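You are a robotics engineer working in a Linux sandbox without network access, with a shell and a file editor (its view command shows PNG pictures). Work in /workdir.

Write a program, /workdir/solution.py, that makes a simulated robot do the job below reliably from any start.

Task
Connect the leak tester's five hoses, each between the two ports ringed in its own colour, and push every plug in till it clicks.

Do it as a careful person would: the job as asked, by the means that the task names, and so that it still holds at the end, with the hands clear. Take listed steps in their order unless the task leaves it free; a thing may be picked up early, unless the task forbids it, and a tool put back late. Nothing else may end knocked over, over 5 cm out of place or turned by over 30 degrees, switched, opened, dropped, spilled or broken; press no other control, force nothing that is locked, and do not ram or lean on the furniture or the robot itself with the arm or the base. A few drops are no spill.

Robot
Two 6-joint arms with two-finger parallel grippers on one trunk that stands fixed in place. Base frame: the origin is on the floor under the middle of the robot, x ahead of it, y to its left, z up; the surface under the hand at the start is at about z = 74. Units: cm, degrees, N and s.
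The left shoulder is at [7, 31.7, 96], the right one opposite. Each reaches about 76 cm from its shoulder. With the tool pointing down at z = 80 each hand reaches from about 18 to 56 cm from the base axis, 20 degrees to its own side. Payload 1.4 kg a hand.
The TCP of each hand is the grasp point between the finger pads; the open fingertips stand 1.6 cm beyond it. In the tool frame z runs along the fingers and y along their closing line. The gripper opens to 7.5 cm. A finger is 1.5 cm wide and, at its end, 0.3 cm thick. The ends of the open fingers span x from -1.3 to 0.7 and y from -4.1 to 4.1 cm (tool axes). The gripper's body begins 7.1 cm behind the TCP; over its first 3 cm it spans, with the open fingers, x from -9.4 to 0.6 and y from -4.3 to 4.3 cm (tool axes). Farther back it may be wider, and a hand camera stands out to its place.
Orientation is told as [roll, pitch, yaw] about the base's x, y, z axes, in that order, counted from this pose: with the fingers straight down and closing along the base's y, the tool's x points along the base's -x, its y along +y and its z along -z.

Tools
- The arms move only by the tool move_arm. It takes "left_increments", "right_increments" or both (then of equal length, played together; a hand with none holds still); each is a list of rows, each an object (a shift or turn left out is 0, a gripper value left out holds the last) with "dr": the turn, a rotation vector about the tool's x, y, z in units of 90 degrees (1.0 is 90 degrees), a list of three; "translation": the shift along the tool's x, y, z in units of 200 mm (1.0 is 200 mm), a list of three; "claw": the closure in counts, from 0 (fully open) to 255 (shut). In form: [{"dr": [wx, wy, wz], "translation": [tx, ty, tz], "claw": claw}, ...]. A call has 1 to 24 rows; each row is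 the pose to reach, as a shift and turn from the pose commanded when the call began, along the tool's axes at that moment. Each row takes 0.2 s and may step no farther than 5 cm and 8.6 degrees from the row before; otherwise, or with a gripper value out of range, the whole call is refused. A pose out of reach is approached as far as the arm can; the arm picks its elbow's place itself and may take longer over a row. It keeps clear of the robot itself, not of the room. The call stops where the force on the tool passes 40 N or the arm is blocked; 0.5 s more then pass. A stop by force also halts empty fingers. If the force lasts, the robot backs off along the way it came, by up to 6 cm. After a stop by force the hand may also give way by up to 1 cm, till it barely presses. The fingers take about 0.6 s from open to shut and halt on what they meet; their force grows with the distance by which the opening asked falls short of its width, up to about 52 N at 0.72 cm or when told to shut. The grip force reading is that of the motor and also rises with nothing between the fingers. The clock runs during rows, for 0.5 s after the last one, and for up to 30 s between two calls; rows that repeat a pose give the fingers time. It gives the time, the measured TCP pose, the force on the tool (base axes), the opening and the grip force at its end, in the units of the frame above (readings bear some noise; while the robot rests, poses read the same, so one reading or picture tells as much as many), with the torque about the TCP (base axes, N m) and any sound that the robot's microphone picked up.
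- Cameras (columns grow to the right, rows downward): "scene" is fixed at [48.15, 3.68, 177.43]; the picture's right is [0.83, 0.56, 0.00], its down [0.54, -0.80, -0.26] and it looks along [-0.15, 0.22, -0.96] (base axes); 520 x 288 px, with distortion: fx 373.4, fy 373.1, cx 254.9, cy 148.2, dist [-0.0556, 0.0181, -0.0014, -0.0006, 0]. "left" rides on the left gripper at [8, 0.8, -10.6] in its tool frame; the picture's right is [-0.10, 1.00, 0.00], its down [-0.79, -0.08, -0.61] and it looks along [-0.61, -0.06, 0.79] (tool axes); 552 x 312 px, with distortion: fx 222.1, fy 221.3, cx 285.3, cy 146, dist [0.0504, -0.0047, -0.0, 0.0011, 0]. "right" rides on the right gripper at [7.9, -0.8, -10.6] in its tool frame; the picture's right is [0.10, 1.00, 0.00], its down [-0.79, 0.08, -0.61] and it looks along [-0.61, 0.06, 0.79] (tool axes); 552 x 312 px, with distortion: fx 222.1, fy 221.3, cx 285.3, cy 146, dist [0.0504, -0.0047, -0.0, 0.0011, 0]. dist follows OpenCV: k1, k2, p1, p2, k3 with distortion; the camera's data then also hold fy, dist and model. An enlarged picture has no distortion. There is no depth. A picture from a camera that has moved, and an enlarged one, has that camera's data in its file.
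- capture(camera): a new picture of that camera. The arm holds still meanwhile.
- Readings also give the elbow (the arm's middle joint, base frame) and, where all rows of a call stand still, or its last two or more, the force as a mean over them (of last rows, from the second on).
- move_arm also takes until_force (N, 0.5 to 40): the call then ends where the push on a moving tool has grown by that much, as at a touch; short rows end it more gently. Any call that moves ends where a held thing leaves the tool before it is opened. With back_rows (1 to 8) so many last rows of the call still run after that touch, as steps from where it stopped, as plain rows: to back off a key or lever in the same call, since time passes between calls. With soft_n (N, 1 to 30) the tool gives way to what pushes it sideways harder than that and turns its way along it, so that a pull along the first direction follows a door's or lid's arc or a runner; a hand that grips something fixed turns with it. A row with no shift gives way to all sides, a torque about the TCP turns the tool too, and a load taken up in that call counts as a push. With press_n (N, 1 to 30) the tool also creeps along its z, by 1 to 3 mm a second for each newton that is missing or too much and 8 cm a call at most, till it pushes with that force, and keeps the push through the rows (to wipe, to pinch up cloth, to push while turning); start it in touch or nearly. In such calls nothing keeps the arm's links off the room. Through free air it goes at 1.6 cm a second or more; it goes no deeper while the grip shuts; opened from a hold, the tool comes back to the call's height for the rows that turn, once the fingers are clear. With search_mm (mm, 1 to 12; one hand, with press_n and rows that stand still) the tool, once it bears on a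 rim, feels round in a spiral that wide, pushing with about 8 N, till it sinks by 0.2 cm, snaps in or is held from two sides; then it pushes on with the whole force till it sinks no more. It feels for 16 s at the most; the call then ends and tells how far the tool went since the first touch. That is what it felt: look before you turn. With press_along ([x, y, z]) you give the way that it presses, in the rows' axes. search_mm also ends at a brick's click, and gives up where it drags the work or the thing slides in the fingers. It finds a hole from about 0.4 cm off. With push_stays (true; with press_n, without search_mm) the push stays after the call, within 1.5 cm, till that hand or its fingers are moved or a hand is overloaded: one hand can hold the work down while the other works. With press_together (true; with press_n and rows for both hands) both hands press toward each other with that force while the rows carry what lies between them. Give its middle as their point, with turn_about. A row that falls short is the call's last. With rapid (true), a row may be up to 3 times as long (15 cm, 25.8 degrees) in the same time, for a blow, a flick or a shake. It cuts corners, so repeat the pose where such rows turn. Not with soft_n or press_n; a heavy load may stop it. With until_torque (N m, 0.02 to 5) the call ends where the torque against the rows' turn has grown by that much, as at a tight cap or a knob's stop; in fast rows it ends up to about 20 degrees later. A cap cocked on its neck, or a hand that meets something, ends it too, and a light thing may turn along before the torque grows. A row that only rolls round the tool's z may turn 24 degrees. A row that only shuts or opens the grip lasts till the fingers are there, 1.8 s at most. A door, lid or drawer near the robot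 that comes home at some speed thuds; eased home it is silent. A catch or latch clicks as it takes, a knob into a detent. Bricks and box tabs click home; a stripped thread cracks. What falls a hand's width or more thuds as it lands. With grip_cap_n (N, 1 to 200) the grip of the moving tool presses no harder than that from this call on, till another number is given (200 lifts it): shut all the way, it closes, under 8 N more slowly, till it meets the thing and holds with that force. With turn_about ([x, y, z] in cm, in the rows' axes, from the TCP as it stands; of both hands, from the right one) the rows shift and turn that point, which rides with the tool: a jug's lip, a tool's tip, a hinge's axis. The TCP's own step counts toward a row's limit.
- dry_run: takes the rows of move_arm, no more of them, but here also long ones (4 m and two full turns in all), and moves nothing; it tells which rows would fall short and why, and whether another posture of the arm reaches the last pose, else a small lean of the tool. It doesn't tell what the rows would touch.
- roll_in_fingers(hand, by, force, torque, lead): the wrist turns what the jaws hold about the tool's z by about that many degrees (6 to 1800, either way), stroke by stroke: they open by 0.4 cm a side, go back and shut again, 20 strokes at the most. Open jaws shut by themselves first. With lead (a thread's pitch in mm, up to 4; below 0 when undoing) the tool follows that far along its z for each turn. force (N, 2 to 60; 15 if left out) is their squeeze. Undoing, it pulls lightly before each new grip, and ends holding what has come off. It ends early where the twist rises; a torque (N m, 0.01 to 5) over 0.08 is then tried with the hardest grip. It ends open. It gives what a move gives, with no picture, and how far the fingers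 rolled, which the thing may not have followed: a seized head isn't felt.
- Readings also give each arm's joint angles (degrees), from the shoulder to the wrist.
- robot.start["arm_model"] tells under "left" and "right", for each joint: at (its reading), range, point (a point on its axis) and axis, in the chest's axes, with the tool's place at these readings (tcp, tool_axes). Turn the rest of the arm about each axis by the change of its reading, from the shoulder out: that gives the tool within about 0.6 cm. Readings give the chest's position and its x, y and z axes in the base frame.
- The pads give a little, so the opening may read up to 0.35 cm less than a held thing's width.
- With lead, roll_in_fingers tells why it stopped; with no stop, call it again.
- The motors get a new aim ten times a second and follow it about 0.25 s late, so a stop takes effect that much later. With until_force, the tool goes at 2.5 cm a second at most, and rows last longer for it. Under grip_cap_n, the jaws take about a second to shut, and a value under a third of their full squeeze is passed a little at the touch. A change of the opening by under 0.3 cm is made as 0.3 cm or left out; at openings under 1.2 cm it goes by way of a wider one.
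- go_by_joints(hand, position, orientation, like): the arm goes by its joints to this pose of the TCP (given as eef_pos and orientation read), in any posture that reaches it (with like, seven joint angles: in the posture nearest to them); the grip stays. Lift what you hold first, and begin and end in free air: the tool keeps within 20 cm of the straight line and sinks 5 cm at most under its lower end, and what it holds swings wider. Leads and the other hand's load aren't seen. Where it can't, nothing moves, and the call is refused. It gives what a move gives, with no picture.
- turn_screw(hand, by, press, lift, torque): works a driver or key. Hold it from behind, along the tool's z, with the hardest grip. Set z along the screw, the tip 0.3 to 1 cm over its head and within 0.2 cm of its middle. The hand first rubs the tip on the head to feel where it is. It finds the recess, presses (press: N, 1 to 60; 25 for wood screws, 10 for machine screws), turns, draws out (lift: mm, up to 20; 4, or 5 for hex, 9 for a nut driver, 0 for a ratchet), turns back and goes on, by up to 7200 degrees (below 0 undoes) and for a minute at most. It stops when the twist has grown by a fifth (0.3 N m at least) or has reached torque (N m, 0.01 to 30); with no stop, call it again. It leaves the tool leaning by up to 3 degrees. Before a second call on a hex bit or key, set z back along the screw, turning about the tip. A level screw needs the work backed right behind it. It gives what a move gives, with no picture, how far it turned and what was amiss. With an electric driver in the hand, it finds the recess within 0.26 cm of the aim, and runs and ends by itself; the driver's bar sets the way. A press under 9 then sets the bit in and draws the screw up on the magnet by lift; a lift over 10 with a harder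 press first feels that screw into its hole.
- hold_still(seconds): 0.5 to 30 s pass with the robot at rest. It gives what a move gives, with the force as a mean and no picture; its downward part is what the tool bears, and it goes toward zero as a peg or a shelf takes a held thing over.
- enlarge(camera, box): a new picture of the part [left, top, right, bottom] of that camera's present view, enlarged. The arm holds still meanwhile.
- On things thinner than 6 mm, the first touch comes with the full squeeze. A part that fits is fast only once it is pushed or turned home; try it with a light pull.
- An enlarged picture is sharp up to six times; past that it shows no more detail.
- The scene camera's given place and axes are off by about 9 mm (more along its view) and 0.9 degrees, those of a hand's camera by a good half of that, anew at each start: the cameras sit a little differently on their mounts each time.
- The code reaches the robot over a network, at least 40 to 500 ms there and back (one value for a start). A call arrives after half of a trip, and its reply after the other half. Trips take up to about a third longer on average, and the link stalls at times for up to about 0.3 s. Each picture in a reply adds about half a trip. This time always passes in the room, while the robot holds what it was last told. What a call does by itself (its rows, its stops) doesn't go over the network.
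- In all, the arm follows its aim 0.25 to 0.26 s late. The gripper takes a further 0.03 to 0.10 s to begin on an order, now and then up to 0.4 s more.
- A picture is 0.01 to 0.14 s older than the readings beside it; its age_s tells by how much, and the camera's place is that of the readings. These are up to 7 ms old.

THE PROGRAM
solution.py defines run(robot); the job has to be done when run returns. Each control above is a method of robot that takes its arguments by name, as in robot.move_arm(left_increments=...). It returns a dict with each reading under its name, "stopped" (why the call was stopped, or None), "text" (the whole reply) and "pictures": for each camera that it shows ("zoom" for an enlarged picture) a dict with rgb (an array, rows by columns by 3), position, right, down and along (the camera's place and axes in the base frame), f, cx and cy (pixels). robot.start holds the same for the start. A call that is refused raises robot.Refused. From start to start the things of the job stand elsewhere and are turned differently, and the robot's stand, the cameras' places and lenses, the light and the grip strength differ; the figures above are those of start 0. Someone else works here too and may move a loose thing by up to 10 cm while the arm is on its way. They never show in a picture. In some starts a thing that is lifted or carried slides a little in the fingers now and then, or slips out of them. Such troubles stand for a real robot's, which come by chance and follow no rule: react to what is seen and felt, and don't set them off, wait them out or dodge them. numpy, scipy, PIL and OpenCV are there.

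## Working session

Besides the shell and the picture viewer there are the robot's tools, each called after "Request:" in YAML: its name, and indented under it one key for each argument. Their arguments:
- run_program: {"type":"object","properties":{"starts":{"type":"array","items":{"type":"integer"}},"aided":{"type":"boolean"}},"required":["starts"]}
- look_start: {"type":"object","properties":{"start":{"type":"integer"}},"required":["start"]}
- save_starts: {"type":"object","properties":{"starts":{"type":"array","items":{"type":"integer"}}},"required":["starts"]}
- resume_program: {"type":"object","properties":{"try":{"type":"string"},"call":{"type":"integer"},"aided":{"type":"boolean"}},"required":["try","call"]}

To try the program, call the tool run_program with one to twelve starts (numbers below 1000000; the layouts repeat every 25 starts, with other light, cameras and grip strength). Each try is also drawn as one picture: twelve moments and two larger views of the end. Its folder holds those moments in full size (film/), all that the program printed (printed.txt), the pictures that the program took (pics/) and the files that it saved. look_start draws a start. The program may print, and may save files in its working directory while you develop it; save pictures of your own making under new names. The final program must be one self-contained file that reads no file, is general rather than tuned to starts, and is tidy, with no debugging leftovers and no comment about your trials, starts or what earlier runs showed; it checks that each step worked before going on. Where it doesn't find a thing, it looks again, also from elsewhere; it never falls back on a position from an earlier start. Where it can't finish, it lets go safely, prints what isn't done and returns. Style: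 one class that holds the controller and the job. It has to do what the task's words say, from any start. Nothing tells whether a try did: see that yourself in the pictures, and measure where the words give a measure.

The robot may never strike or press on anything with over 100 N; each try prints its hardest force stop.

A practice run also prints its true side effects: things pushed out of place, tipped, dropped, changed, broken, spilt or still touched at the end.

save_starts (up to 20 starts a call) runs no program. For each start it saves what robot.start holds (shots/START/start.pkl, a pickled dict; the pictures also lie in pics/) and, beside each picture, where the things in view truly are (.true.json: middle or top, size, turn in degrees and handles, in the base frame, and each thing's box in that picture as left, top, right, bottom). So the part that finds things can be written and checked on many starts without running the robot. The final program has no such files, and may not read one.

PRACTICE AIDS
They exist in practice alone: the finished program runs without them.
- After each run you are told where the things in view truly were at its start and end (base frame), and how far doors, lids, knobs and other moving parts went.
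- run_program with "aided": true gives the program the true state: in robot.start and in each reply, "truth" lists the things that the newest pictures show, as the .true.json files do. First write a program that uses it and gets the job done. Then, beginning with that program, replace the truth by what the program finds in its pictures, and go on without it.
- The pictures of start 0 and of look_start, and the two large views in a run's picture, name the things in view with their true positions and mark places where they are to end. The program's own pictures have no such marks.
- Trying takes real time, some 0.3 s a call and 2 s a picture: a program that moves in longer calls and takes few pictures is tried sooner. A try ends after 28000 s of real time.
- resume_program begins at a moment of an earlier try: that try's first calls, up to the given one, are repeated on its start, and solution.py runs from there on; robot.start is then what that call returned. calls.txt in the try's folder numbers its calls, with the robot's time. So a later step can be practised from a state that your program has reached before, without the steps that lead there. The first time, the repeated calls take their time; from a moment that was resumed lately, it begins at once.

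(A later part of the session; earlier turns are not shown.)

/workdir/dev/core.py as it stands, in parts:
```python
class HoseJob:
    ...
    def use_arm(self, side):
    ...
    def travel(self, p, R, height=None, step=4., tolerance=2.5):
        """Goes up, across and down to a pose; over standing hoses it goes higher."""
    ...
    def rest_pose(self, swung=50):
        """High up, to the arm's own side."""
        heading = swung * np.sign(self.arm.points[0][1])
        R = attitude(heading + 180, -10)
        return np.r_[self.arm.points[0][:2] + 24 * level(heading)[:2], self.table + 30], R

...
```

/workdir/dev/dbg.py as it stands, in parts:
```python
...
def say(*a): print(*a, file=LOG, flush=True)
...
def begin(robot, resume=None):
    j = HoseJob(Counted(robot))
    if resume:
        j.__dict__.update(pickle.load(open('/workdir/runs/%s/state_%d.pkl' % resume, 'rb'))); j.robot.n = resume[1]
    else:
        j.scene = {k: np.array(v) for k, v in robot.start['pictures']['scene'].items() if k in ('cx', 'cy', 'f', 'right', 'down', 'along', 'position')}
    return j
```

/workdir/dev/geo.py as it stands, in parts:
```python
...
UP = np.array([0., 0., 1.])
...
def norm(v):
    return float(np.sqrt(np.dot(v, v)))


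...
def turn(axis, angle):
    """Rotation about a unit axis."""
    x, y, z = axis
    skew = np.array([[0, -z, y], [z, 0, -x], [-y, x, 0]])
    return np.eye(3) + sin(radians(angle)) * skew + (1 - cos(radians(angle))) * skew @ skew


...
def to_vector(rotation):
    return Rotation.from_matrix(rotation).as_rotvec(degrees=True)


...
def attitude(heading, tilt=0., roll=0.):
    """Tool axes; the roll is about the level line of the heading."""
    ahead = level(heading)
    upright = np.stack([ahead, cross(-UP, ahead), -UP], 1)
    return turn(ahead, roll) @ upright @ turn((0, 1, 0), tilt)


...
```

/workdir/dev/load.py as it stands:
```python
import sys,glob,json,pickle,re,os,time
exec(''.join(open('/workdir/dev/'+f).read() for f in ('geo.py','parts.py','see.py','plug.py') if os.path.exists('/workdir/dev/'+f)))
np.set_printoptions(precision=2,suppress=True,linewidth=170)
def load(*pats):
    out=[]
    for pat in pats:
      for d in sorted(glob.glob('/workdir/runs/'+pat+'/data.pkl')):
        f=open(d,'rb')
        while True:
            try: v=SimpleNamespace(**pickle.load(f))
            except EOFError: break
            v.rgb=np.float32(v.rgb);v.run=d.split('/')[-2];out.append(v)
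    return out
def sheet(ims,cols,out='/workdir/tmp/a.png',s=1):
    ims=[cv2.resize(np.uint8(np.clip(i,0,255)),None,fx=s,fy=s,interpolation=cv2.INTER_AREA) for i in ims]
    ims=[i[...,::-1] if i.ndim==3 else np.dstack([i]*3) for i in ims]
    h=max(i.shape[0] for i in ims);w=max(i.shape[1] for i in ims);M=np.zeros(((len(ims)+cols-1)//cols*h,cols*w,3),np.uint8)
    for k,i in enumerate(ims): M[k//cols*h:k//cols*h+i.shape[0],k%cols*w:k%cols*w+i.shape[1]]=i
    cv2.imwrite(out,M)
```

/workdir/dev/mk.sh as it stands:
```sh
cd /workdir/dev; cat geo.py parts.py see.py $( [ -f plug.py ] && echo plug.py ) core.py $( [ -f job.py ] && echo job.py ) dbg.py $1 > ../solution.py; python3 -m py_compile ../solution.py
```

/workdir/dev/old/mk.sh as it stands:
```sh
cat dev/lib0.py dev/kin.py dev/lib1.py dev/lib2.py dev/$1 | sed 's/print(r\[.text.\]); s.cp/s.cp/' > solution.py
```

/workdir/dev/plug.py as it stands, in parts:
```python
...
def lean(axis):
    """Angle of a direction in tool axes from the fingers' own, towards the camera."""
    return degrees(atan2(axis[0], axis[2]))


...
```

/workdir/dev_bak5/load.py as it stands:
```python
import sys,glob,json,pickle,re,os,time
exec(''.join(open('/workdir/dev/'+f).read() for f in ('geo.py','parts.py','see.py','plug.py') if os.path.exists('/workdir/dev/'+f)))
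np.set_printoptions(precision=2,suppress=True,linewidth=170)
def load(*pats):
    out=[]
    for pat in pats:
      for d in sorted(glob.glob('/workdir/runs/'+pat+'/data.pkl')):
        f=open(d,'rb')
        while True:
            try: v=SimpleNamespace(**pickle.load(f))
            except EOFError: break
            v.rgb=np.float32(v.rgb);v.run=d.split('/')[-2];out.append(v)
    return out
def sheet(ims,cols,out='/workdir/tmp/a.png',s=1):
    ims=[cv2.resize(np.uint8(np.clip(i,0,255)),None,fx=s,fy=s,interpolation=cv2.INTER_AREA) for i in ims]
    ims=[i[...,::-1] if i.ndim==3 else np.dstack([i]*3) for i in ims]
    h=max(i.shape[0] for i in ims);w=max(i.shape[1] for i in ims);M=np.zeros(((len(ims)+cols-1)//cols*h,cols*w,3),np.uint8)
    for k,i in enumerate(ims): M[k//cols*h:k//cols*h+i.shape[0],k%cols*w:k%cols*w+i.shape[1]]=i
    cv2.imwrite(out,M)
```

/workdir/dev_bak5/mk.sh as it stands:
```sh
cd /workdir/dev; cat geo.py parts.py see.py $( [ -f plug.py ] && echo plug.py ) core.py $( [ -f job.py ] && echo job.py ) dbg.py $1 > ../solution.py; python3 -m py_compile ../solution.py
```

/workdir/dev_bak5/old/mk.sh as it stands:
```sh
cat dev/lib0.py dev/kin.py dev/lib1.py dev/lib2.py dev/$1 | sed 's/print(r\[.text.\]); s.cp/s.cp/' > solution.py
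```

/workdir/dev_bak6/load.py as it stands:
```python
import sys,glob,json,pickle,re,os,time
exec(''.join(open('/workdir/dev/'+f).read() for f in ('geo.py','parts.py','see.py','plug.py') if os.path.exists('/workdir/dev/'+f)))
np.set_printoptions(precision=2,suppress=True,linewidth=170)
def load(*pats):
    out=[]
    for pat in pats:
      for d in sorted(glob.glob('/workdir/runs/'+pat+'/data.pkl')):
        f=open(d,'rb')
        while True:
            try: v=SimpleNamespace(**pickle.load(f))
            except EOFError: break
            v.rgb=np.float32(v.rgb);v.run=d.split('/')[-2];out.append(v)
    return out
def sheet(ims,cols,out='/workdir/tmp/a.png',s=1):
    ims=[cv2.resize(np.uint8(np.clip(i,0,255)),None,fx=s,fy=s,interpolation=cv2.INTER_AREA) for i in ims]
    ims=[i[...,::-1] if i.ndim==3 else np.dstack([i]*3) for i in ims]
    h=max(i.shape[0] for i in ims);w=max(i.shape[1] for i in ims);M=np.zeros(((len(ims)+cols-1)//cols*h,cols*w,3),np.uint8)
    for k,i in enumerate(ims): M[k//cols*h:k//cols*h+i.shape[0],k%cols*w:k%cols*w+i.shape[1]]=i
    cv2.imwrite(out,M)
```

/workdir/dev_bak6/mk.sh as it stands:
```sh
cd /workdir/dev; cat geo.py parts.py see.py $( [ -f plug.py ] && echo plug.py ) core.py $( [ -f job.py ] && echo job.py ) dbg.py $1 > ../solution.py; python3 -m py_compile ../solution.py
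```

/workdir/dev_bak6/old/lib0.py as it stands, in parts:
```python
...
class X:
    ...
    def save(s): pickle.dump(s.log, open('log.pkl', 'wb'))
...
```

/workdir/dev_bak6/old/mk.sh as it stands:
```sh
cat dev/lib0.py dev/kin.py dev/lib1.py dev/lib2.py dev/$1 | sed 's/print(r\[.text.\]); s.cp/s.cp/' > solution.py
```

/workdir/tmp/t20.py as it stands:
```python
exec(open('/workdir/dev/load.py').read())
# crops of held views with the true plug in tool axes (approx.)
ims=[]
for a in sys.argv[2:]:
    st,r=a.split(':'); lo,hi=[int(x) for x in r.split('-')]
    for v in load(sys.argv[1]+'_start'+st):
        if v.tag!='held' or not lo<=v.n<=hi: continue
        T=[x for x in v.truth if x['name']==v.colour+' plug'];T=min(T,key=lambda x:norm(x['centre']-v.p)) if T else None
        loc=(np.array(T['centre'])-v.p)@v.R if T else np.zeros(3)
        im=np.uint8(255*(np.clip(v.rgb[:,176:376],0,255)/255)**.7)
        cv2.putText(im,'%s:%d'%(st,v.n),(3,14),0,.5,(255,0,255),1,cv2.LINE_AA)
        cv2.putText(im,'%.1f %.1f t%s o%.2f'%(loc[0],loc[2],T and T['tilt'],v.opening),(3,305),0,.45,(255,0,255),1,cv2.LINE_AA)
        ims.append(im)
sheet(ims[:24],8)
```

```bash
cd /workdir; cat > dev/x6.py <<'E'
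import re
def run(robot):
    j = begin(robot)
    for side in ('right', 'left'):
        j.use_arm(side)
        j.travel(*j.rest_pose(), height=j.table + 28)
    j.travel(np.array([30., 35, 92]), attitude(180, -10))
    p0, R0 = j.command
    first = True
    for y in (24, 31.7, 39, 50):
      for x in (19, 21, 23):
        out = []
        for heading, tilt in ((180, -10), (150, -10), (125, -10), (110, -10), (95, -10), (80, -10), (125, 5), (125, -25), (-125, -10), (-95, -10)):
            R = attitude(heading, tilt)
            zs = np.arange(86, 73.9, -1)
            rows = [dict(dr=list(to_vector(R0.T @ R) / 90), translation=list(R0.T @ (np.array([x, y, z]) - p0) / 20)) for z in zs]
            try:
                r = robot.dry_run(left_increments=rows)
            except robot.Refused as e:
                say('refused', e); continue
            if first and 'short' in r['text']: say(r); first = False
            m = re.search(r'row (\d+)', r['text'])
            out.append('%2d%s' % (zs[int(m[1]) - 1] + 1, 'b' if 'body' in r['text'] else 'j') if m else ' --')
        say(y, x, *out)
E
sh dev/mk.sh x6.py
```

```text
(no output)
```

Request:
run_program:
  starts: [5]
  aided: true

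```text
start 5: the program ran to its end; ended at 35 s after 125 calls; force stops 0; side effects: none; picture: runs/033_start5/film.png
truly, at the start (base frame, cm): blue hose middle [45.0, 48.8, 74.4]; blue plug middle [45.0, 65.1, 74.7], turned 0.0 degrees; blue plug middle [45.0, 32.5, 74.7], turned 180.0 degrees; red hose middle [55.6, 43.1, 74.4]; red plug middle [54.6, 59.3, 74.7], turned -2.0 degrees; red plug middle [58.9, 27.2, 74.7], turned -172.0 degrees; white hose middle [54.0, 39.8, 74.7]; white plug middle [58.6, 55.5, 74.7], turned -19.0 degrees; white plug middle [49.3, 24.2, 74.7], turned 165.0 degrees; green hose middle [45.5, 7.0, 74.4]; green plug middle [45.3, 23.3, 74.7], turned 1.0 degrees; green plug middle [45.7, -9.3, 74.7], turned 177.0 degrees; yellow hose middle [57.3, 17.3, 74.4]; yellow plug middle [61.8, 33.0, 74.7], turned 166.0 degrees; yellow plug middle [52.9, 1.6, 74.7], turned -16.0 degrees; leak tester middle [28.2, 36.2, 76.8], turned -85.0 degrees
truly, at the end (base frame, cm): blue hose middle [45.0, 48.8, 74.4]; blue plug middle [45.0, 65.1, 74.7], turned 0.0 degrees; blue plug middle [45.0, 32.5, 74.7], turned 180.0 degrees; red hose middle [55.6, 43.1, 74.4]; red plug middle [54.6, 59.3, 74.7], turned -2.0 degrees; red plug middle [58.9, 27.2, 74.7], turned -172.0 degrees; white hose middle [54.0, 39.8, 74.7]; white plug middle [58.6, 55.5, 74.7], turned -19.0 degrees; white plug middle [49.3, 24.2, 74.7], turned 165.0 degrees; green hose middle [45.5, 7.0, 74.4]; green plug middle [45.3, 23.3, 74.7], turned 1.0 degrees; green plug middle [45.7, -9.3, 74.7], turned 177.0 degrees; yellow hose middle [57.3, 17.3, 74.4]; yellow plug middle [61.8, 33.0, 74.7], turned 166.0 degrees; yellow plug middle [52.9,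 1.6, 74.7], turned -16.0 degrees; leak tester middle [28.2, 36.2, 76.8], turned -85.0 degrees
```

```bash
cd /workdir; grep -v '^  \.' runs/033_start5/log.txt | cut -c1-1200
```

```text
{'stopped': None, 'text': "left hand would fall short: row 1, 2, 3, 4, 5, 6, 7, 8, 9, 10, 11, 12, 13 (row 1: the arm would meet the robot's body; short by 7.5 cm and 0.0 degrees; no clear posture reaches the last pose from here; it does with the tool turned by [0.0, 30.0, 0.0] degrees about the base axes)", 'left hand would fall short': "row 1, 2, 3, 4, 5, 6, 7, 8, 9, 10, 11, 12, 13 (row 1: the arm would meet the robot's body; short by 7.5 cm and 0.0 degrees; no clear posture reaches the last pose from here; it does with the tool turned by [0.0, 30.0, 0.0] degrees about the base axes)", 'truth': [{'name': 'blue hose', 'centre': [45.0, 48.8, 74.4], 'corners': [[45.0, 62.8, 74.7], [45.0, 62.8, 74.7], [45.0, 34.8, 74.7], [45.0, 34.8, 74.7]], 'top_z': 74.7}, {'name': 'blue plug', 'centre': [45.0, 65.1, 74.7], 'size': [1.4, 1.4, 4.6], 'yaw': 0.0, 'tilt': 90, 'foot_top_z': [74.0, 75.4]}, {'name': 'blue plug', 'centre': [45.0, 32.5, 74.7], 'size': [1.4, 1.4, 4.6], 'yaw': 180.0, 'tilt': 90, 'foot_top_z': [74.0, 75.4]}, {'name': 'red hose', 'centre': [55.6, 43.1, 74.4], 'corners': [[54.5, 57.0, 74.7], [54.5, 57.0, 74.7], [58.3, 29.4, 74.7], [58.3, 29.4, 74.7]], 'top_z': 74.7}, {'name': 'red
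24 19 87b 87b 87b 87b 87b 87b 87b 87b 87b 87b
24 21 87b 87b 84b 85b 85b 86b 83b 85b 84b 85b
24 23 87b 86b 76b  --  -- 81b  -- 82b 77b  --
31.7 19 87b 86b 87b 87b 87b 87b 87b 87b 87b 87b
31.7 21 87b 80b 84b 85b 85b 86b 83b 85b 84b 85b
31.7 23 87b 77b 76b  --  -- 81b  -- 82b 77b  --
39 19 80b 86b 87b 87b 87b 87b 87b 87b 87b 87b
39 21 78b 80b 84b 85b 85b 87j 83b 85b 87b 85b
39 23 77b 76b  --  --  -- 87j  -- 82b 77b  --
50 19  --  -- 80b 87j 87j 87j 81b 87j 77b 77b
50 21  --  --  -- 87j 87j 87j  --  -- 77b  --
50 23  --  --  --  -- 87j 87j  --  -- 77b  --
```

```bash
cd /workdir; python3 tmp/t20.py 032 0:250-292 23:380-420 6:395-420 | tail -30
```

```text
(no output)
```

View /workdir/tmp/a.png

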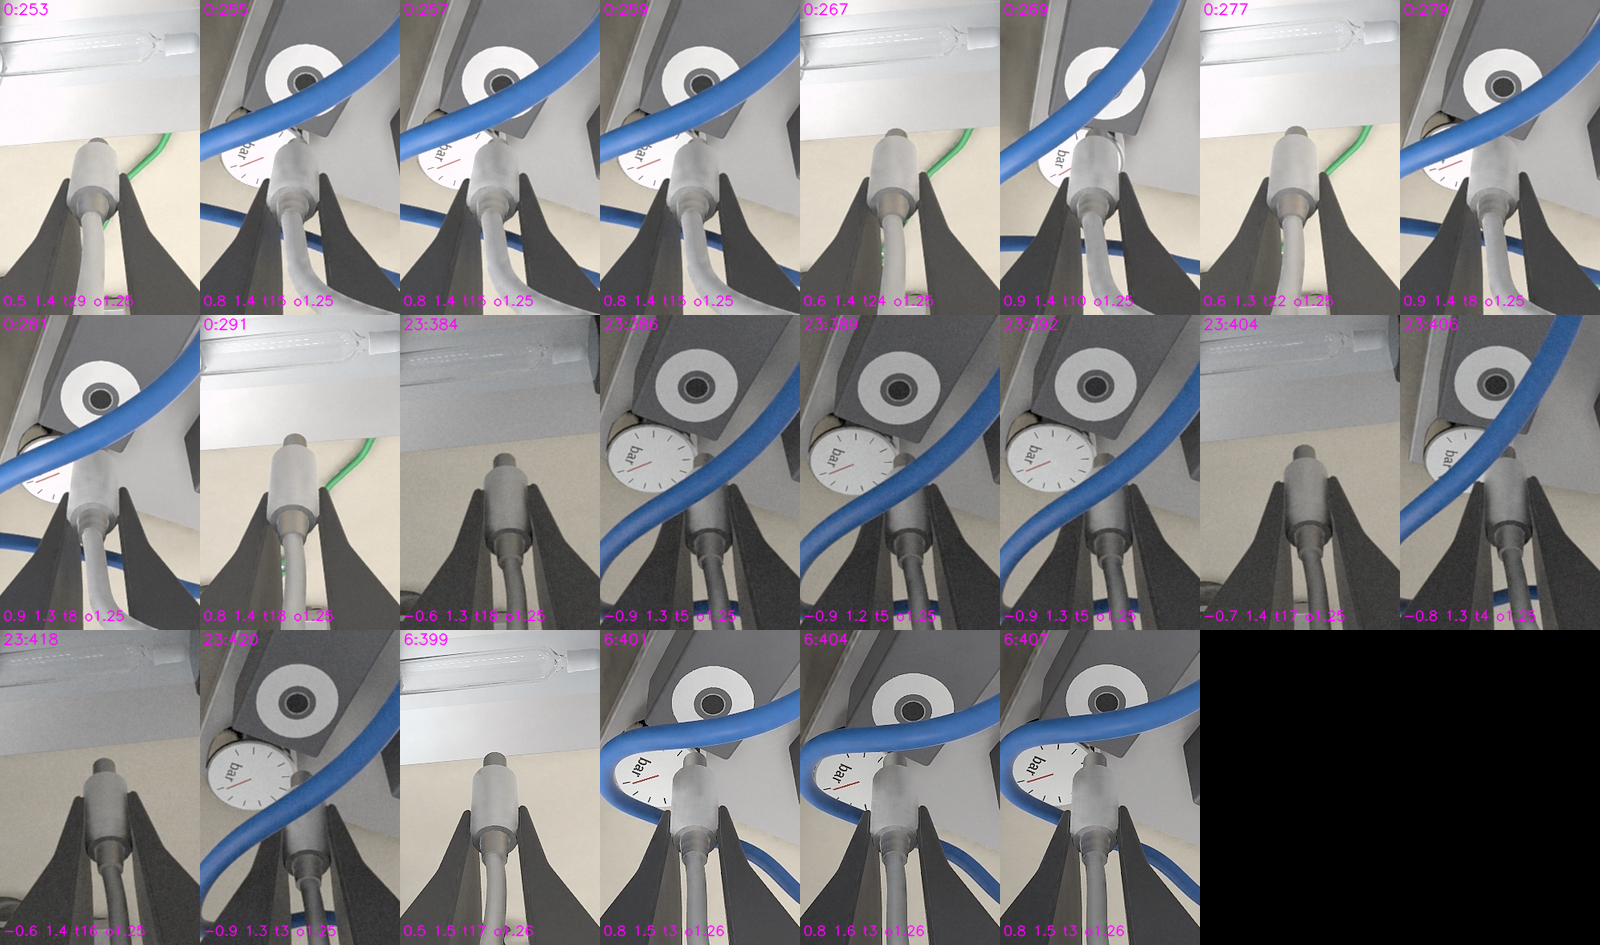

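```bash
cd /workdir; cat > tmp/t33.py <<'E'
exec(open('/workdir/dev/load.py').read())
rows=[]
for d in sorted(glob.glob('/workdir/runs/'+sys.argv[1])):
    H={}; n=0
    for l in open(d+'/log.txt'):
        m=re.match(r'  \. pic (\d+)',l)
        if m: n=int(m[1])
        if l.startswith('held') and 'back' not in l: H[n]=[float(x) for x in re.findall(r'-?\d+\.?\d*',l)]; last=n
        if l.startswith('ring'): H[last].append(99)
    for v in load(d.split('/')[-1]):
        if v.tag!='held' or v.n not in H: continue
        h=H[v.n]; ax=v.R@(turn((1,0,0),h[6])@turn((0,1,0),h[5])@UP)
        T=[x for x in v.truth if x['name']==v.colour+' plug']
        if not T: continue
        T=min(T,key=lambda x:norm(x['centre']-v.p))
        if norm(T['centre']-v.p)>5: continue
        rows.append((v.colour=='white',h[-1]==99,h[0],h[1],abs(degrees(acos(-ax[2]))-T['tilt']),lean(v.held[1]),h[5]))
rows=np.array(rows,float); np.save('/workdir/tmp/merits.npy',rows)
for w in (0,1):
  for port in (0,1):
    print('white' if w else 'colour','port' if port else 'pivot')
    R=rows[(rows[:,0]==w)&(rows[:,1]==port)]; m=R[:,2]+R[:,3]
    for lo,hi in ((0,1),(1,1.1),(1.1,1.2),(1.2,1.3),(1.3,1.45),(1.45,3)):
        e=np.sort(R[(m>=lo)&(m<hi),4])
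        print('  %.2f'%lo,len(e),'ok',(e<4.5).sum(),'bad',e[e>=4.5].round(0))
E
python3 tmp/t33.py '032*'
```

```text
colour pivot
  0.00 3 ok 0 bad [58. 59. 59.]
  1.00 2 ok 0 bad [ 64. 122.]
  1.10 1 ok 0 bad [122.]
  1.20 1 ok 0 bad [5.]
  1.30 14 ok 11 bad [ 6. 11. 22.]
  1.45 128 ok 122 bad [5. 5. 6. 6. 6. 7.]
colour port
  0.00 2 ok 0 bad [78. 99.]
  1.00 2 ok 0 bad [76. 86.]
  1.10 2 ok 1 bad [85.]
  1.20 5 ok 2 bad [18. 26. 79.]
  1.30 13 ok 9 bad [ 5. 12. 31. 57.]
  1.45 123 ok 121 bad [11. 14.]
white pivot
  0.00 0 ok 0 bad []
  1.00 1 ok 1 bad []
  1.10 10 ok 9 bad [18.]
  1.20 9 ok 7 bad [6. 6.]
  1.30 12 ok 12 bad []
  1.45 18 ok 18 bad []
white port
  0.00 7 ok 4 bad [19. 22. 27.]
  1.00 10 ok 5 bad [ 9. 10. 12. 17. 18.]
  1.10 12 ok 6 bad [ 5.  9. 12. 12. 17. 24.]
  1.20 8 ok 2 bad [ 5.  8. 13. 21. 22. 25.]
  1.30 7 ok 5 bad [20. 23.]
  1.45 12 ok 12 bad []
```

```bash
cd /workdir; cat > dev/l.py <<'E'
import sys,re,glob
for a in sys.argv[2:]:
    st,r=a.split(':'); lo,hi=[int(x) for x in r.split('-')]; n=0; print('##',a)
    for l in open(glob.glob('/workdir/runs/%s_start%s/log.txt'%(sys.argv[1],st))[0]):
        m=re.match(r'  \. (\d+)',l)
        if m: n=int(m[1])
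        if lo<=n<=hi and not l.startswith(('  . err','  . pic','  . side')):
            l=re.sub(r' t [\d.]+ w \d+| q \[.*?\]|; the comm.*','',l.strip()); print(re.sub(r'\s+',' ',l).replace('[ ','[').replace(' ]',']')[:170])
E
python3 dev/l.py 032 7:228-240 17:82-93 18:586-596 0:818-828 4:46-52 15:137-143 17:57-61
```

```text
## 7:228-240
. 228 pad [28.05 -12.16 -4.3] lag [-0.3 -0.2 -0.5] F [1.7, 0.3, 0.0] op 2.64 left joints allow a turn about the tool's z of: [50.0, -10.0]
grasp at [-0.14 -0.12 0.49] dz -0.5019668072959007 shift [0.53 0.11 0.]
. 229 pad [28.54 -12.26 -3.65] lag [0.2 -0.3 0.2] F [1.5, -0.4, 1.5] op 1.27 left joints allow a turn about the tool's z of: [50.0, -10.0]
picked 1.27 [1.88 0. 2.09] 65
. 231 pad [28.52 -12.22 -3.66] lag [0.1 -0.3 0.2] F [1.3, -0.3, 1.6] op 1.18 left joints allow a turn about the tool's z of: [50.0, -10.0]
. 232 pad [25.59 -6.95 21.06] lag [-0. -0.1 -0.6] F [1.5, 0.1, -0.8] op 1.18 left joints allow a turn about the tool's z of: [120.0, -120.0]
held yellow score 0.9 share 0.87 tip [1.96 0.08 2.85] lean [62.54 -0.87]
. 235 pad [23. -6.84 -0.94] lag [0.2 0.1 0.5] F [0.0, -0.6, 0.5] op 1.18 left joints allow a turn about the tool's z of: [120.0, -120.0]
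. 237 pad [22.91 -6.86 -1.08] lag [0.1 0.1 0.4] F [-1.3, 0.7, 0.3] op 1.27 left joints allow a turn about the tool's z of: [120.0, -120.0]
. 238 pad [21.11 -6.97 -0.47] lag [1.9 0.1 0.7] F [1.5, 0.0, 3.6] op 1.25 left joints allow a turn about the tool's z of: [120.0, -120.0]
pivot 1 38 -25 2.5 short -0.38 dz 0.01
. 240 pad [19.64 -6.91 -0.25] lag [0.2 -0. 0.3] F [-1.6, 0.6, 0.8] op 0.0 stopped in row 10 (left hand): the held thing left the tool
TROUBLE the arm stopped: stopped in row 10 (left hand): the held thing left the tool
## 17:82-93
. 83 pad [30.19 -6.34 -3.4] lag [0.5 0. 1.4] F [-0.6, -0.6, 4.7] op 1.22 left joints allow a turn about the tool's z of: [30.0, -210.0]
. 84 pad [25.55 -6.99 21.22] lag [-0.1 -0. -0.4] F [2.8, 0.2, 0.5] op 1.22 left joints allow a turn about the tool's z of: [110.0, -120.0]
held yellow score 0.94 share 0.77 tip [2.09 0.02 2.09] lean [71.98 -0.54]
. 87 pad [22.73 -7.07 -1.28] lag [-0.1 -0.1 0.5] F [0.0, -0.8, 0.4] op 1.22 left joints allow a turn about the tool's z of: [110.0, -130.0]
. 88 pad [23.11 -7.01 -1.42] lag [-0.5 -0.1 0.] F [-1.2, -0.7, 0.8] op 1.22 left joints allow a turn about the tool's z of: [110.0, -130.0]
. 90 pad [23.26 -6.97 -1.38] lag [-0.3 -0.1 0.1] F [-0.5, 0.2, -0.2] op 1.33 left joints allow a turn about the tool's z of: [110.0, -130.0]
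. 91 pad [21.64 -7.01 -0.9] lag [2.4 0.1 0.5] F [4.2, -0.9, -1.1] op 1.33 left joints allow a turn about the tool's z of: [110.0, -130.0]
pivot 1 44 -28 2.5 short 0.22 dz -0.19
. 93 pad [21.2 -6.99 -0.7] lag [1.6 0.1 0.1] F [2.1, 0.6, 0.3] op 0.2 stopped in row 12 (left hand): the held thing left the tool
TROUBLE the arm stopped: stopped in row 12 (left hand): the held thing left the tool
## 18:586-596
. 587 pad [25.66 6. -3.41] lag [-0. 0.3 -0.1] F [1.1, -0.1, 0.0] op 1.15 right joints allow a turn about the tool's z of: [20.0, -10.0]
. 588 pad [25.38 -7.44 20.67] lag [-0.2 -0.1 -1.] F [0.4, 0.6, -0.4] op 1.12 right joints allow a turn about the tool's z of: [120.0, -110.0]
held yellow score 0.91 share 0.84 tip [1.94 0.09 2.93] lean [61.64 0.19]
. 591 pad [23.23 -7.24 -0.67] lag [0.4 0. 0.9] F [-0.2, -0.1, 0.4] op 1.12 right joints allow a turn about the tool's z of: [120.0, -120.0]
. 593 pad [23.18 -7.13 -0.95] lag [0.4 0.1 0.6] F [1.6, -0.9, -0.2] op 1.26 right joints allow a turn about the tool's z of: [120.0, -120.0]
. 594 pad [21.38 -7.22 -1.18] lag [2. -0.1 -0.1] F [5.7, 0.1, -1.9] op 1.26 right joints allow a turn about the tool's z of: [120.0, -120.0]
pivot 1 38 -24 2.5 short -0.12 dz -0.71
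. 596 pad [20.95 -7. -0.23] lag [1.6 -0.2 0.9] F [-0.8, 0.0, 0.2] op 0.0 stopped in row 7 (right hand): the held thing left the tool
TROUBLE the arm stopped: stopped in row 7 (right hand): the held thing left the tool
## 0:818-828
. 818 pad [27.82 3.97 -2.82] lag [-0.4 0.2 -0.8] F [2.1, 1.4, -0.4] op 2.6 left joints allow a turn about the tool's z of: [30.0, -60.0]
. 819 pad [28.2 4.05 -2.29] lag [-0.3 0.1 -0.7] F [0.1, 0.3, -0.3] op 2.6 left joints allow a turn about the tool's z of: [30.0, -60.0]
. 820 pad [28.05 3.56 -4.04] lag [0.2 0.2 0.6] F [0.3, 1.0, 1.3] op 2.6 left joints allow a turn about the tool's z of: [40.0, -60.0]
grasp at [0.02 -0.11 0.19] dz -0.17739805742235149 shift [-0.2 0.03 0.]
. 821 pad [27.97 3.5 -4.14] lag [0.1 0.2 0.5] F [-1.0, 0.1, 1.2] op 1.33 left joints allow a turn about the tool's z of: [40.0, -60.0]
picked 1.33 [2.05 0. 1.68] 75
. 822 pad [27.97 3.5 -4.13] lag [0.1 0.2 0.5] F [-0.5, 0.1, 0.1] op 1.27 left joints allow a turn about the tool's z of: [40.0, -60.0]
. 823 pad [22.9 9.18 16.79] lag [-2.5 2.4 -4.7] F [0.9, 6.0, -12.9] op 1.27 left joints allow a turn about the tool's z of: [100.0, -140.0]
held red score 0.73 share 0.59 tip [2.7 -0.08 1.05] lean [87.76 0.02]
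. 825 pad [23.78 6.99 -1.66] lag [0.2 0.2 0.6] F [-0.6, -0.8, 0.8] op 1.27 left joints allow a turn about the tool's z of: [100.0, -140.0]
. 826 pad [23.67 6.9 -1.87] lag [0.1 0.1 0.3] F [-0.4, 0.5, 0.0] op 1.35 left joints allow a turn about the tool's z of: [100.0, -140.0]
. 827 pad [21.61 6.91 -0.33] lag [2.4 0.1 0.7] F [4.2, -0.7, -0.1] op 1.36 left joints allow a turn about the tool's z of: [100.0, -140.0]
pivot 1 60 -28 2.5 short 0.05 dz 0.02
. 828 pad [21.06 7.05 -0.26] lag [1.1 0.3 -0.1] F [0.7, 1.3, -0.6] op 0.0 stopped in row 5 (left hand): the held thing left the tool
TROUBLE the arm stopped: stopped in row 5 (left hand): the held thing left the tool
## 4:46-52
. 47 pad [33.41 -6.85 -1.95] lag [0.2 -0.4 0.6] F [-1.9, 0.3, 1.2] op 2.67 left joints allow a turn about the tool's z of: [30.0, -50.0]
. 48 pad [33.4 -6.43 -3.19] lag [0.2 -0.4 0.8] F [0.6, -0.3, 0.1] op 2.67 left joints allow a turn about the tool's z of: [30.0, -60.0]
grasp at [0.04 -0.08 -0.17] dz 0.17045019721558674 shift [0.25 0.01 -0.]
. 49 pad [33.26 -6.3 -3.48] lag [0.1 -0.3 0.5] F [0.4, -1.1, 1.5] op 1.19 left joints allow a turn about the tool's z of: [30.0, -60.0]
picked 1.19 [1.95 0. 2.23] 63
. 51 pad [33.29 -6.2 -3.37] lag [0.1 -0.2 0.6] F [-0.6, -1.4, 3.3] op 0.99 left joints allow a turn about the tool's z of: [30.0, -60.0]
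. 52 pad [32.48 -6.09 0.94] lag [7.5 0.9 -21.] F [0.9, 0.0, -1.2] op 0.04 stopped in row 2 (left hand): the held thing left the tool
TROUBLE the arm stopped: stopped in row 2 (left hand): the held thing left the tool
## 15:137-143
. 138 pad [32.48 -17.2 -2.16] lag [-0. -0. 0.6] F [-2.8, 1.0, 0.9] op 2.64 left joints allow a turn about the tool's z of: [30.0, -20.0]
. 139 pad [32.91 -16.69 -3.69] lag [-0. -0.1 0.8] F [0.7, -0.9, 0.6] op 2.64 left joints allow a turn about the tool's z of: [30.0, -20.0]
grasp at [0.08 0.04 0.11] dz -0.052969335417927255 shift [0.09 0.05 0.]
. 140 pad [33.01 -16.72 -3.87] lag [0.1 -0.1 0.6] F [-1.6, 0.9, -0.1] op 1.31 left joints allow a turn about the tool's z of: [30.0, -20.0]
picked 1.31 [1.8 0. 2.17] 63
. 142 pad [33.02 -16.7 -3.87] lag [0.1 -0.1 0.6] F [-1.2, 0.9, 0.9] op 1.25 left joints allow a turn about the tool's z of: [30.0, -20.0]
. 143 pad [33.15 -16.62 8.14] lag [7. -10.7 -13.4] F [0.0, 0.1, -1.1] op 0.0 stopped in row 4 (left hand): the held thing left the tool
TROUBLE the arm stopped: stopped in row 4 (left hand): the held thing left the tool
## 17:57-61
. 57 pad [24.91 2.56 -3.98] lag [0.2 0.3 0.7] F [0.4, 0.2, 0.0] op 2.62 left joints allow a turn about the tool's z of: [180.0, -60.0]
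grasp at [0.02 -0.02 0.21] dz -0.18206037349102644 shift [-0.18 0.02 0.]
. 58 pad [24.86 2.48 -4.02] lag [0.1 0.2 0.7] F [0.3, 0.0, 1.8] op 1.33 left joints allow a turn about the tool's z of: [180.0, -60.0]
picked 1.33 [1.84 0. 2.1] 65
. 60 pad [24.89 2.42 -4.02] lag [0.2 0.2 0.7] F [-0.5, 0.1, 1.4] op 1.26 left joints allow a turn about the tool's z of: [180.0, -60.0]
. 61 pad [25.08 2.46 12.57] lag [0.3 16.2 -8.4] F [2.5, 0.9, -0.2] op 0.0 stopped in row 5 (left hand): the held thing left the tool
TROUBLE the arm stopped: stopped in row 5 (left hand): the held thing left the tool
```

View /workdir/runs/032_start0/film.png

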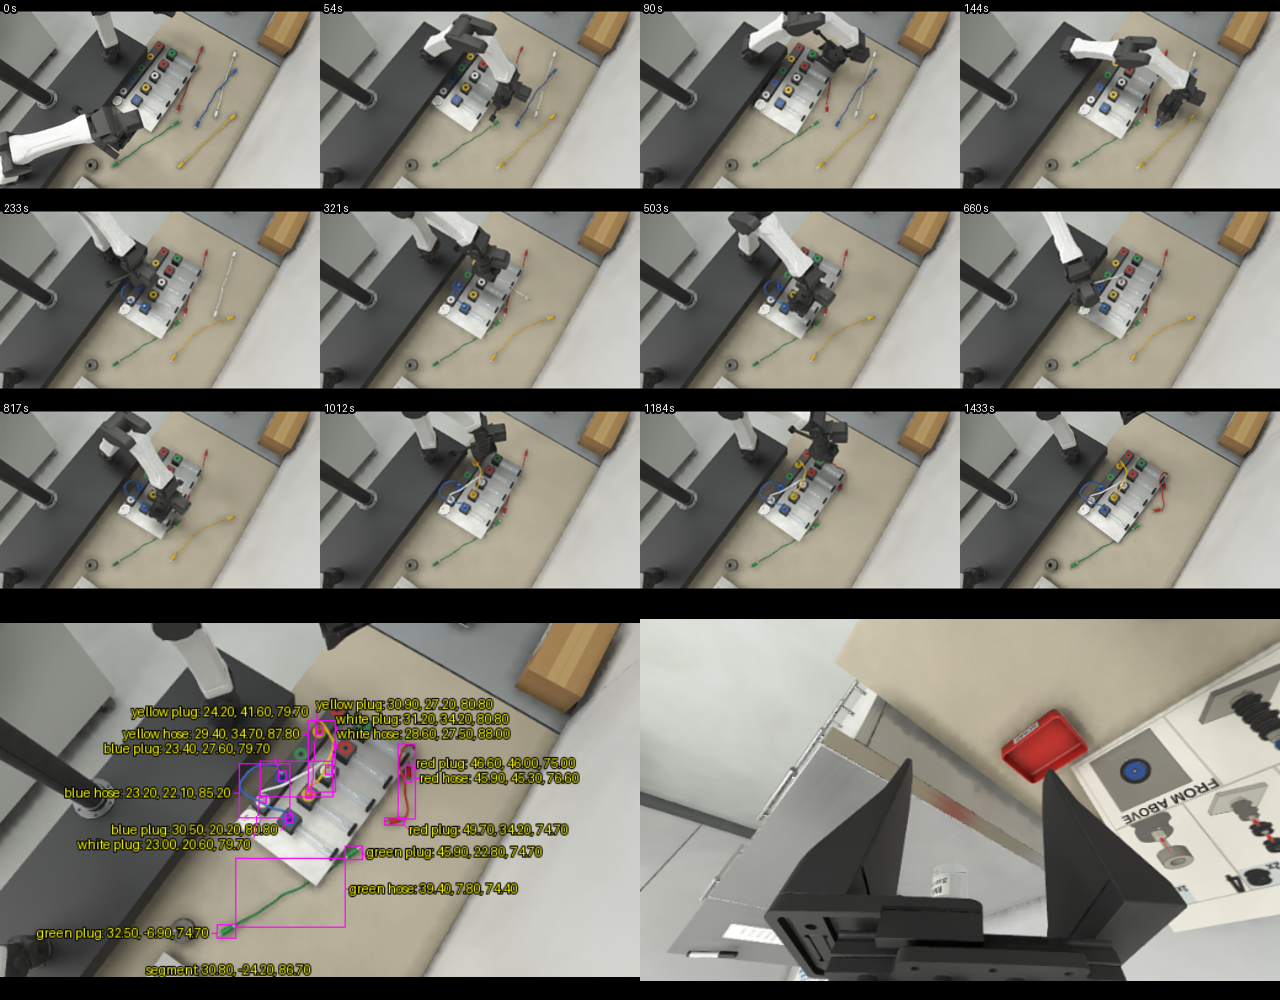

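```bash
cd /workdir; python3 dev/l.py 032 0:680-700 | sed 's/ left joints.*//' | head -40; cat dev/v.py
```

```text
## 0:680-700
. 680 pad [19.73 22.67 3.61] lag [-0.3 0. -0.8] F [0.3, -0.9, -0.1] op 2.66
measured red [17.54 26.2 -3.83] [-0.31 0.95 0.02]
. 682 pad [18.01 24.96 2.63] lag [0.3 0.1 0.6] F [0.6, -1.0, 0.1] op 2.66
. 683 pad [18.01 24.98 0.03] lag [0.4 0.2 0.6] F [0.0, 0.1, 0.3] op 2.66
hover 1.5 [-0.15 -0.15 0.] cost 2.7809888157363254 lift 0
. 685 pad [17.58 25.62 -2.35] lag [0.4 0.2 0.7] F [0.1, 0.8, 1.5] op 2.66
. 686 pad [17.47 25.9 -3.67] lag [0.4 0. 0.8] F [-0.2, 0.1, 0.3] op 2.66
grasp at [0.01 -0.02 -0.17] dz 0.16924248244258422 shift [-0.1 -0.12 -0.]
. 687 pad [17.42 25.85 -3.96] lag [0.3 -0. 0.5] F [0.2, -0.8, 3.2] op 1.34
picked 1.34 [2.15 0. 1.65] 76
. 688 pad [17.41 25.85 -3.96] lag [0.3 -0. 0.5] F [0.3, -0.5, 2.4] op 1.27
. 689 pad [23.39 9.39 16.8] lag [-2.2 2.6 -4.7] F [0.6, 6.0, -10.8] op 1.27
. drift [-0.04 -0.19 -0.19] [0.17 -0.36 0.03]
held red score 0.47 share 0.33 tip [0.87 -0.23 2.03] lean [54.94 2.52]
. 693 pad [23.37 6.97 0.33] lag [0.4 0.3 2.3] F [-5.8, -1.9, 16.1] op 1.27
. 695 pad [23.71 7.05 0.05] lag [0.8 0.2 2.4] F [-4.7, -1.5, 13.7] op 1.27
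. 697 pad [23.86 7.1 -1.3] lag [1. 0.3 1.1] F [0.5, 0.8, 1.5] op 1.38
. 698 pad [22.64 7.07 -0.39] lag [3.4 0.4 1.] F [5.4, -0.1, -0.7] op 1.36
pivot 1 48 -28 2.5 short 1.22 dz 0.32
. 699 pad [22.5 7.05 -0.4] lag [4. 0.4 1.2] F [6.1, -0.2, -2.2] op 1.36
pivot 1 48 -28 3.2 short 1.08 dz 0.31
. 700 pad [22.46 7.07 -0.43] lag [4.6 0.5 1.5] F [6.9, -0.6, -1.2] op 1.36
pivot 1 48 -28 3.9 short 1.04 dz 0.29
exec(open('/workdir/dev/load.py').read())
# usage: run tags a-b cols scale
a,b=[int(x) for x in sys.argv[3].split('-')]
D=[v for v in load(sys.argv[1]) if v.tag in sys.argv[2].split(',') and a<=v.n<=b]
ims=[]
for v in D:
    im=np.uint8(255*(v.rgb/255)**.8);cv2.putText(im,'%s %d %s'%(v.run[4:],v.n,v.tag),(3,16),0,.6,(255,0,255),1,cv2.LINE_AA);ims.append(im)
sheet(ims[:20],int(sys.argv[4]),s=float(sys.argv[5]))
```

```bash
cd /workdir; python3 dev/l.py 032 7:539-556 | grep -v '^\.' ; python3 dev/v.py 032_start7 survey,close 539-556 3 .75
```

```text
## 7:539-556
spotted white 1.08 [35.34 34.29 -3.9] [-0.94 -0.34 0.] 31.3
spotted white 1.07 [35.62 34.32 -3.9] [-0.94 -0.34 0.] 31.4
spotted white 1.03 [36.86 34.22 -3.9] [-0.98 0.17 0.] 21.8
spotted white 0.99 [36.86 34.31 -3.9] [-0.98 0.17 0.] 22.1
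spotted white 0.96 [38.32 34.29 -3.9] [-0.94 0.34 0.] 22.5
spotted white 0.95 [37.15 34.34 -3.9] [-0.98 0.17 0.] 22.4
spotted white 0.93 [38.02 34.27 -3.9] [-0.94 0.34 0.] 22.7
spotted white 0.92 [39.15 34.3 -3.9] [-0.94 0.34 0.] 22.8
spotted white 0.91 [39.93 34.31 -3.9] [-0.94 0.34 0.] 23.0
spotted white 0.91 [37.45 34.36 -3.9] [-0.98 0.17 0.] 22.8
spotted white 0.89 [40.25 34.34 -3.9] [-0.94 0.34 0.] 23.2
TROUBLE the white plug was lost from sight
```

View /workdir/tmp/a.png

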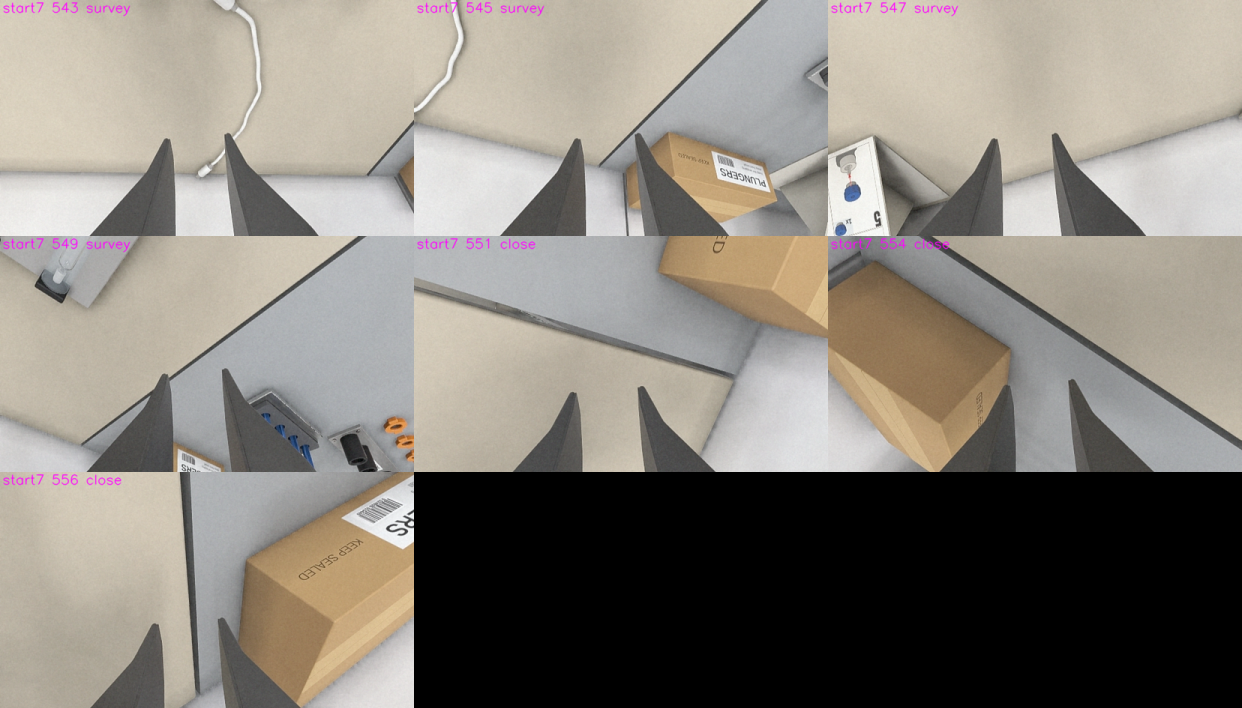

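```bash
cd /workdir; python3 - <<'E'
exec(open('/workdir/dev/load.py').read())
ims=[]
for run,ns in (('032_start5',(612,690)),('032_start17',(620,630)),('031_start14',(445,460)),('031_start24',(845,853))):
    D=[v for v in load(run) if v.tag=='close' and ns[0]<=v.n<=ns[1]]
    for v in D[:6]:
        im=np.uint8(255*(v.rgb/255)**.7);cv2.putText(im,'%s %d'%(v.run,v.n),(3,20),0,.8,(255,0,255),1,cv2.LINE_AA);ims.append(im)
sheet(ims[:12],4,s=.7)
E
```

```text
(no output)
```

View /workdir/tmp/a.png

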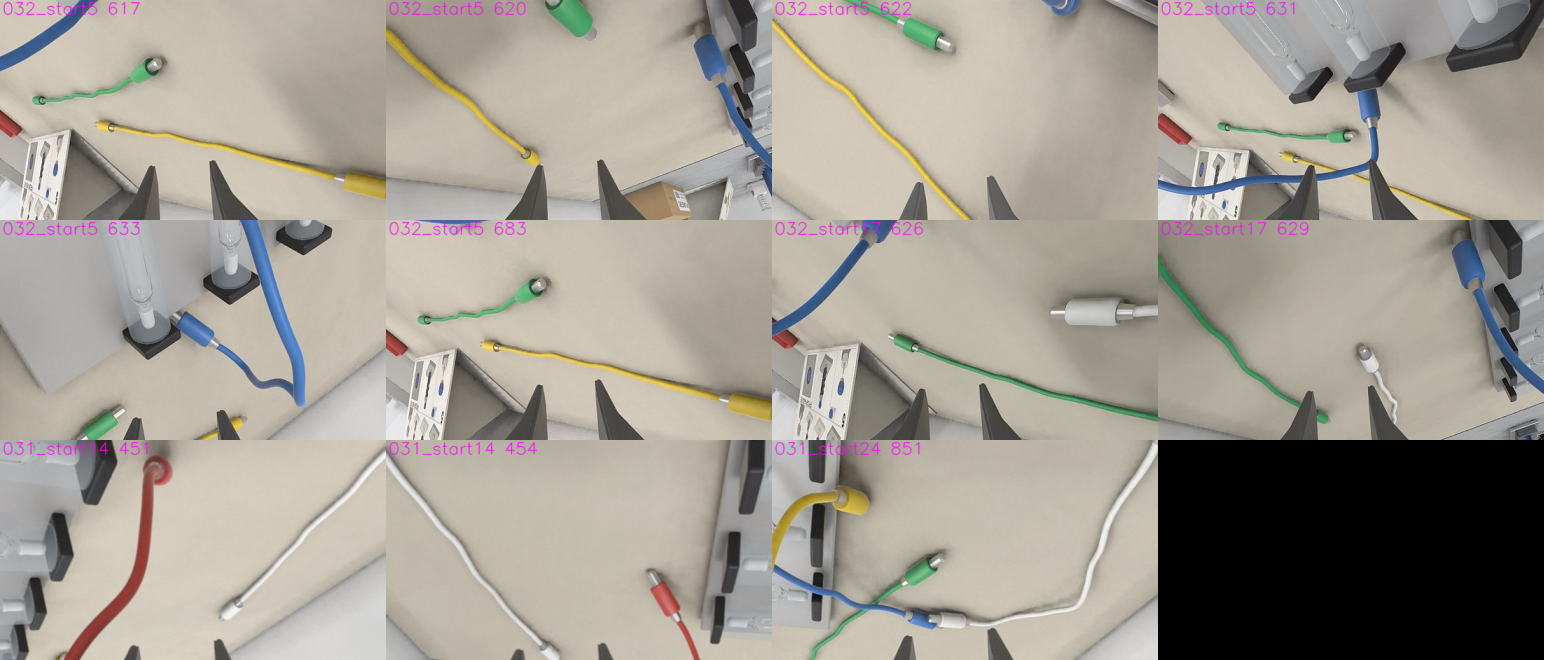

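```bash
cd /workdir; ls runs/032_start5/film | tail -4; python3 - <<'E'
import cv2,glob,numpy as np
ims=[]
for r in ('032_start5','032_start21','032_start17'):
    im=cv2.imread('/workdir/runs/%s/film.png'%r)[620:1000,:640]
    ims.append(im)
fs=sorted(glob.glob('/workdir/runs/032_start5/film/*'))
ims.append(cv2.resize(cv2.imread(fs[-3]),(640,380)))
cv2.imwrite('/workdir/tmp/b.png',np.vstack([np.hstack(ims[:2]),np.hstack(ims[2:])]))
E
```

```text
08_837s.png
09_1029s.png
10_1205s.png
11_1442s.png
```

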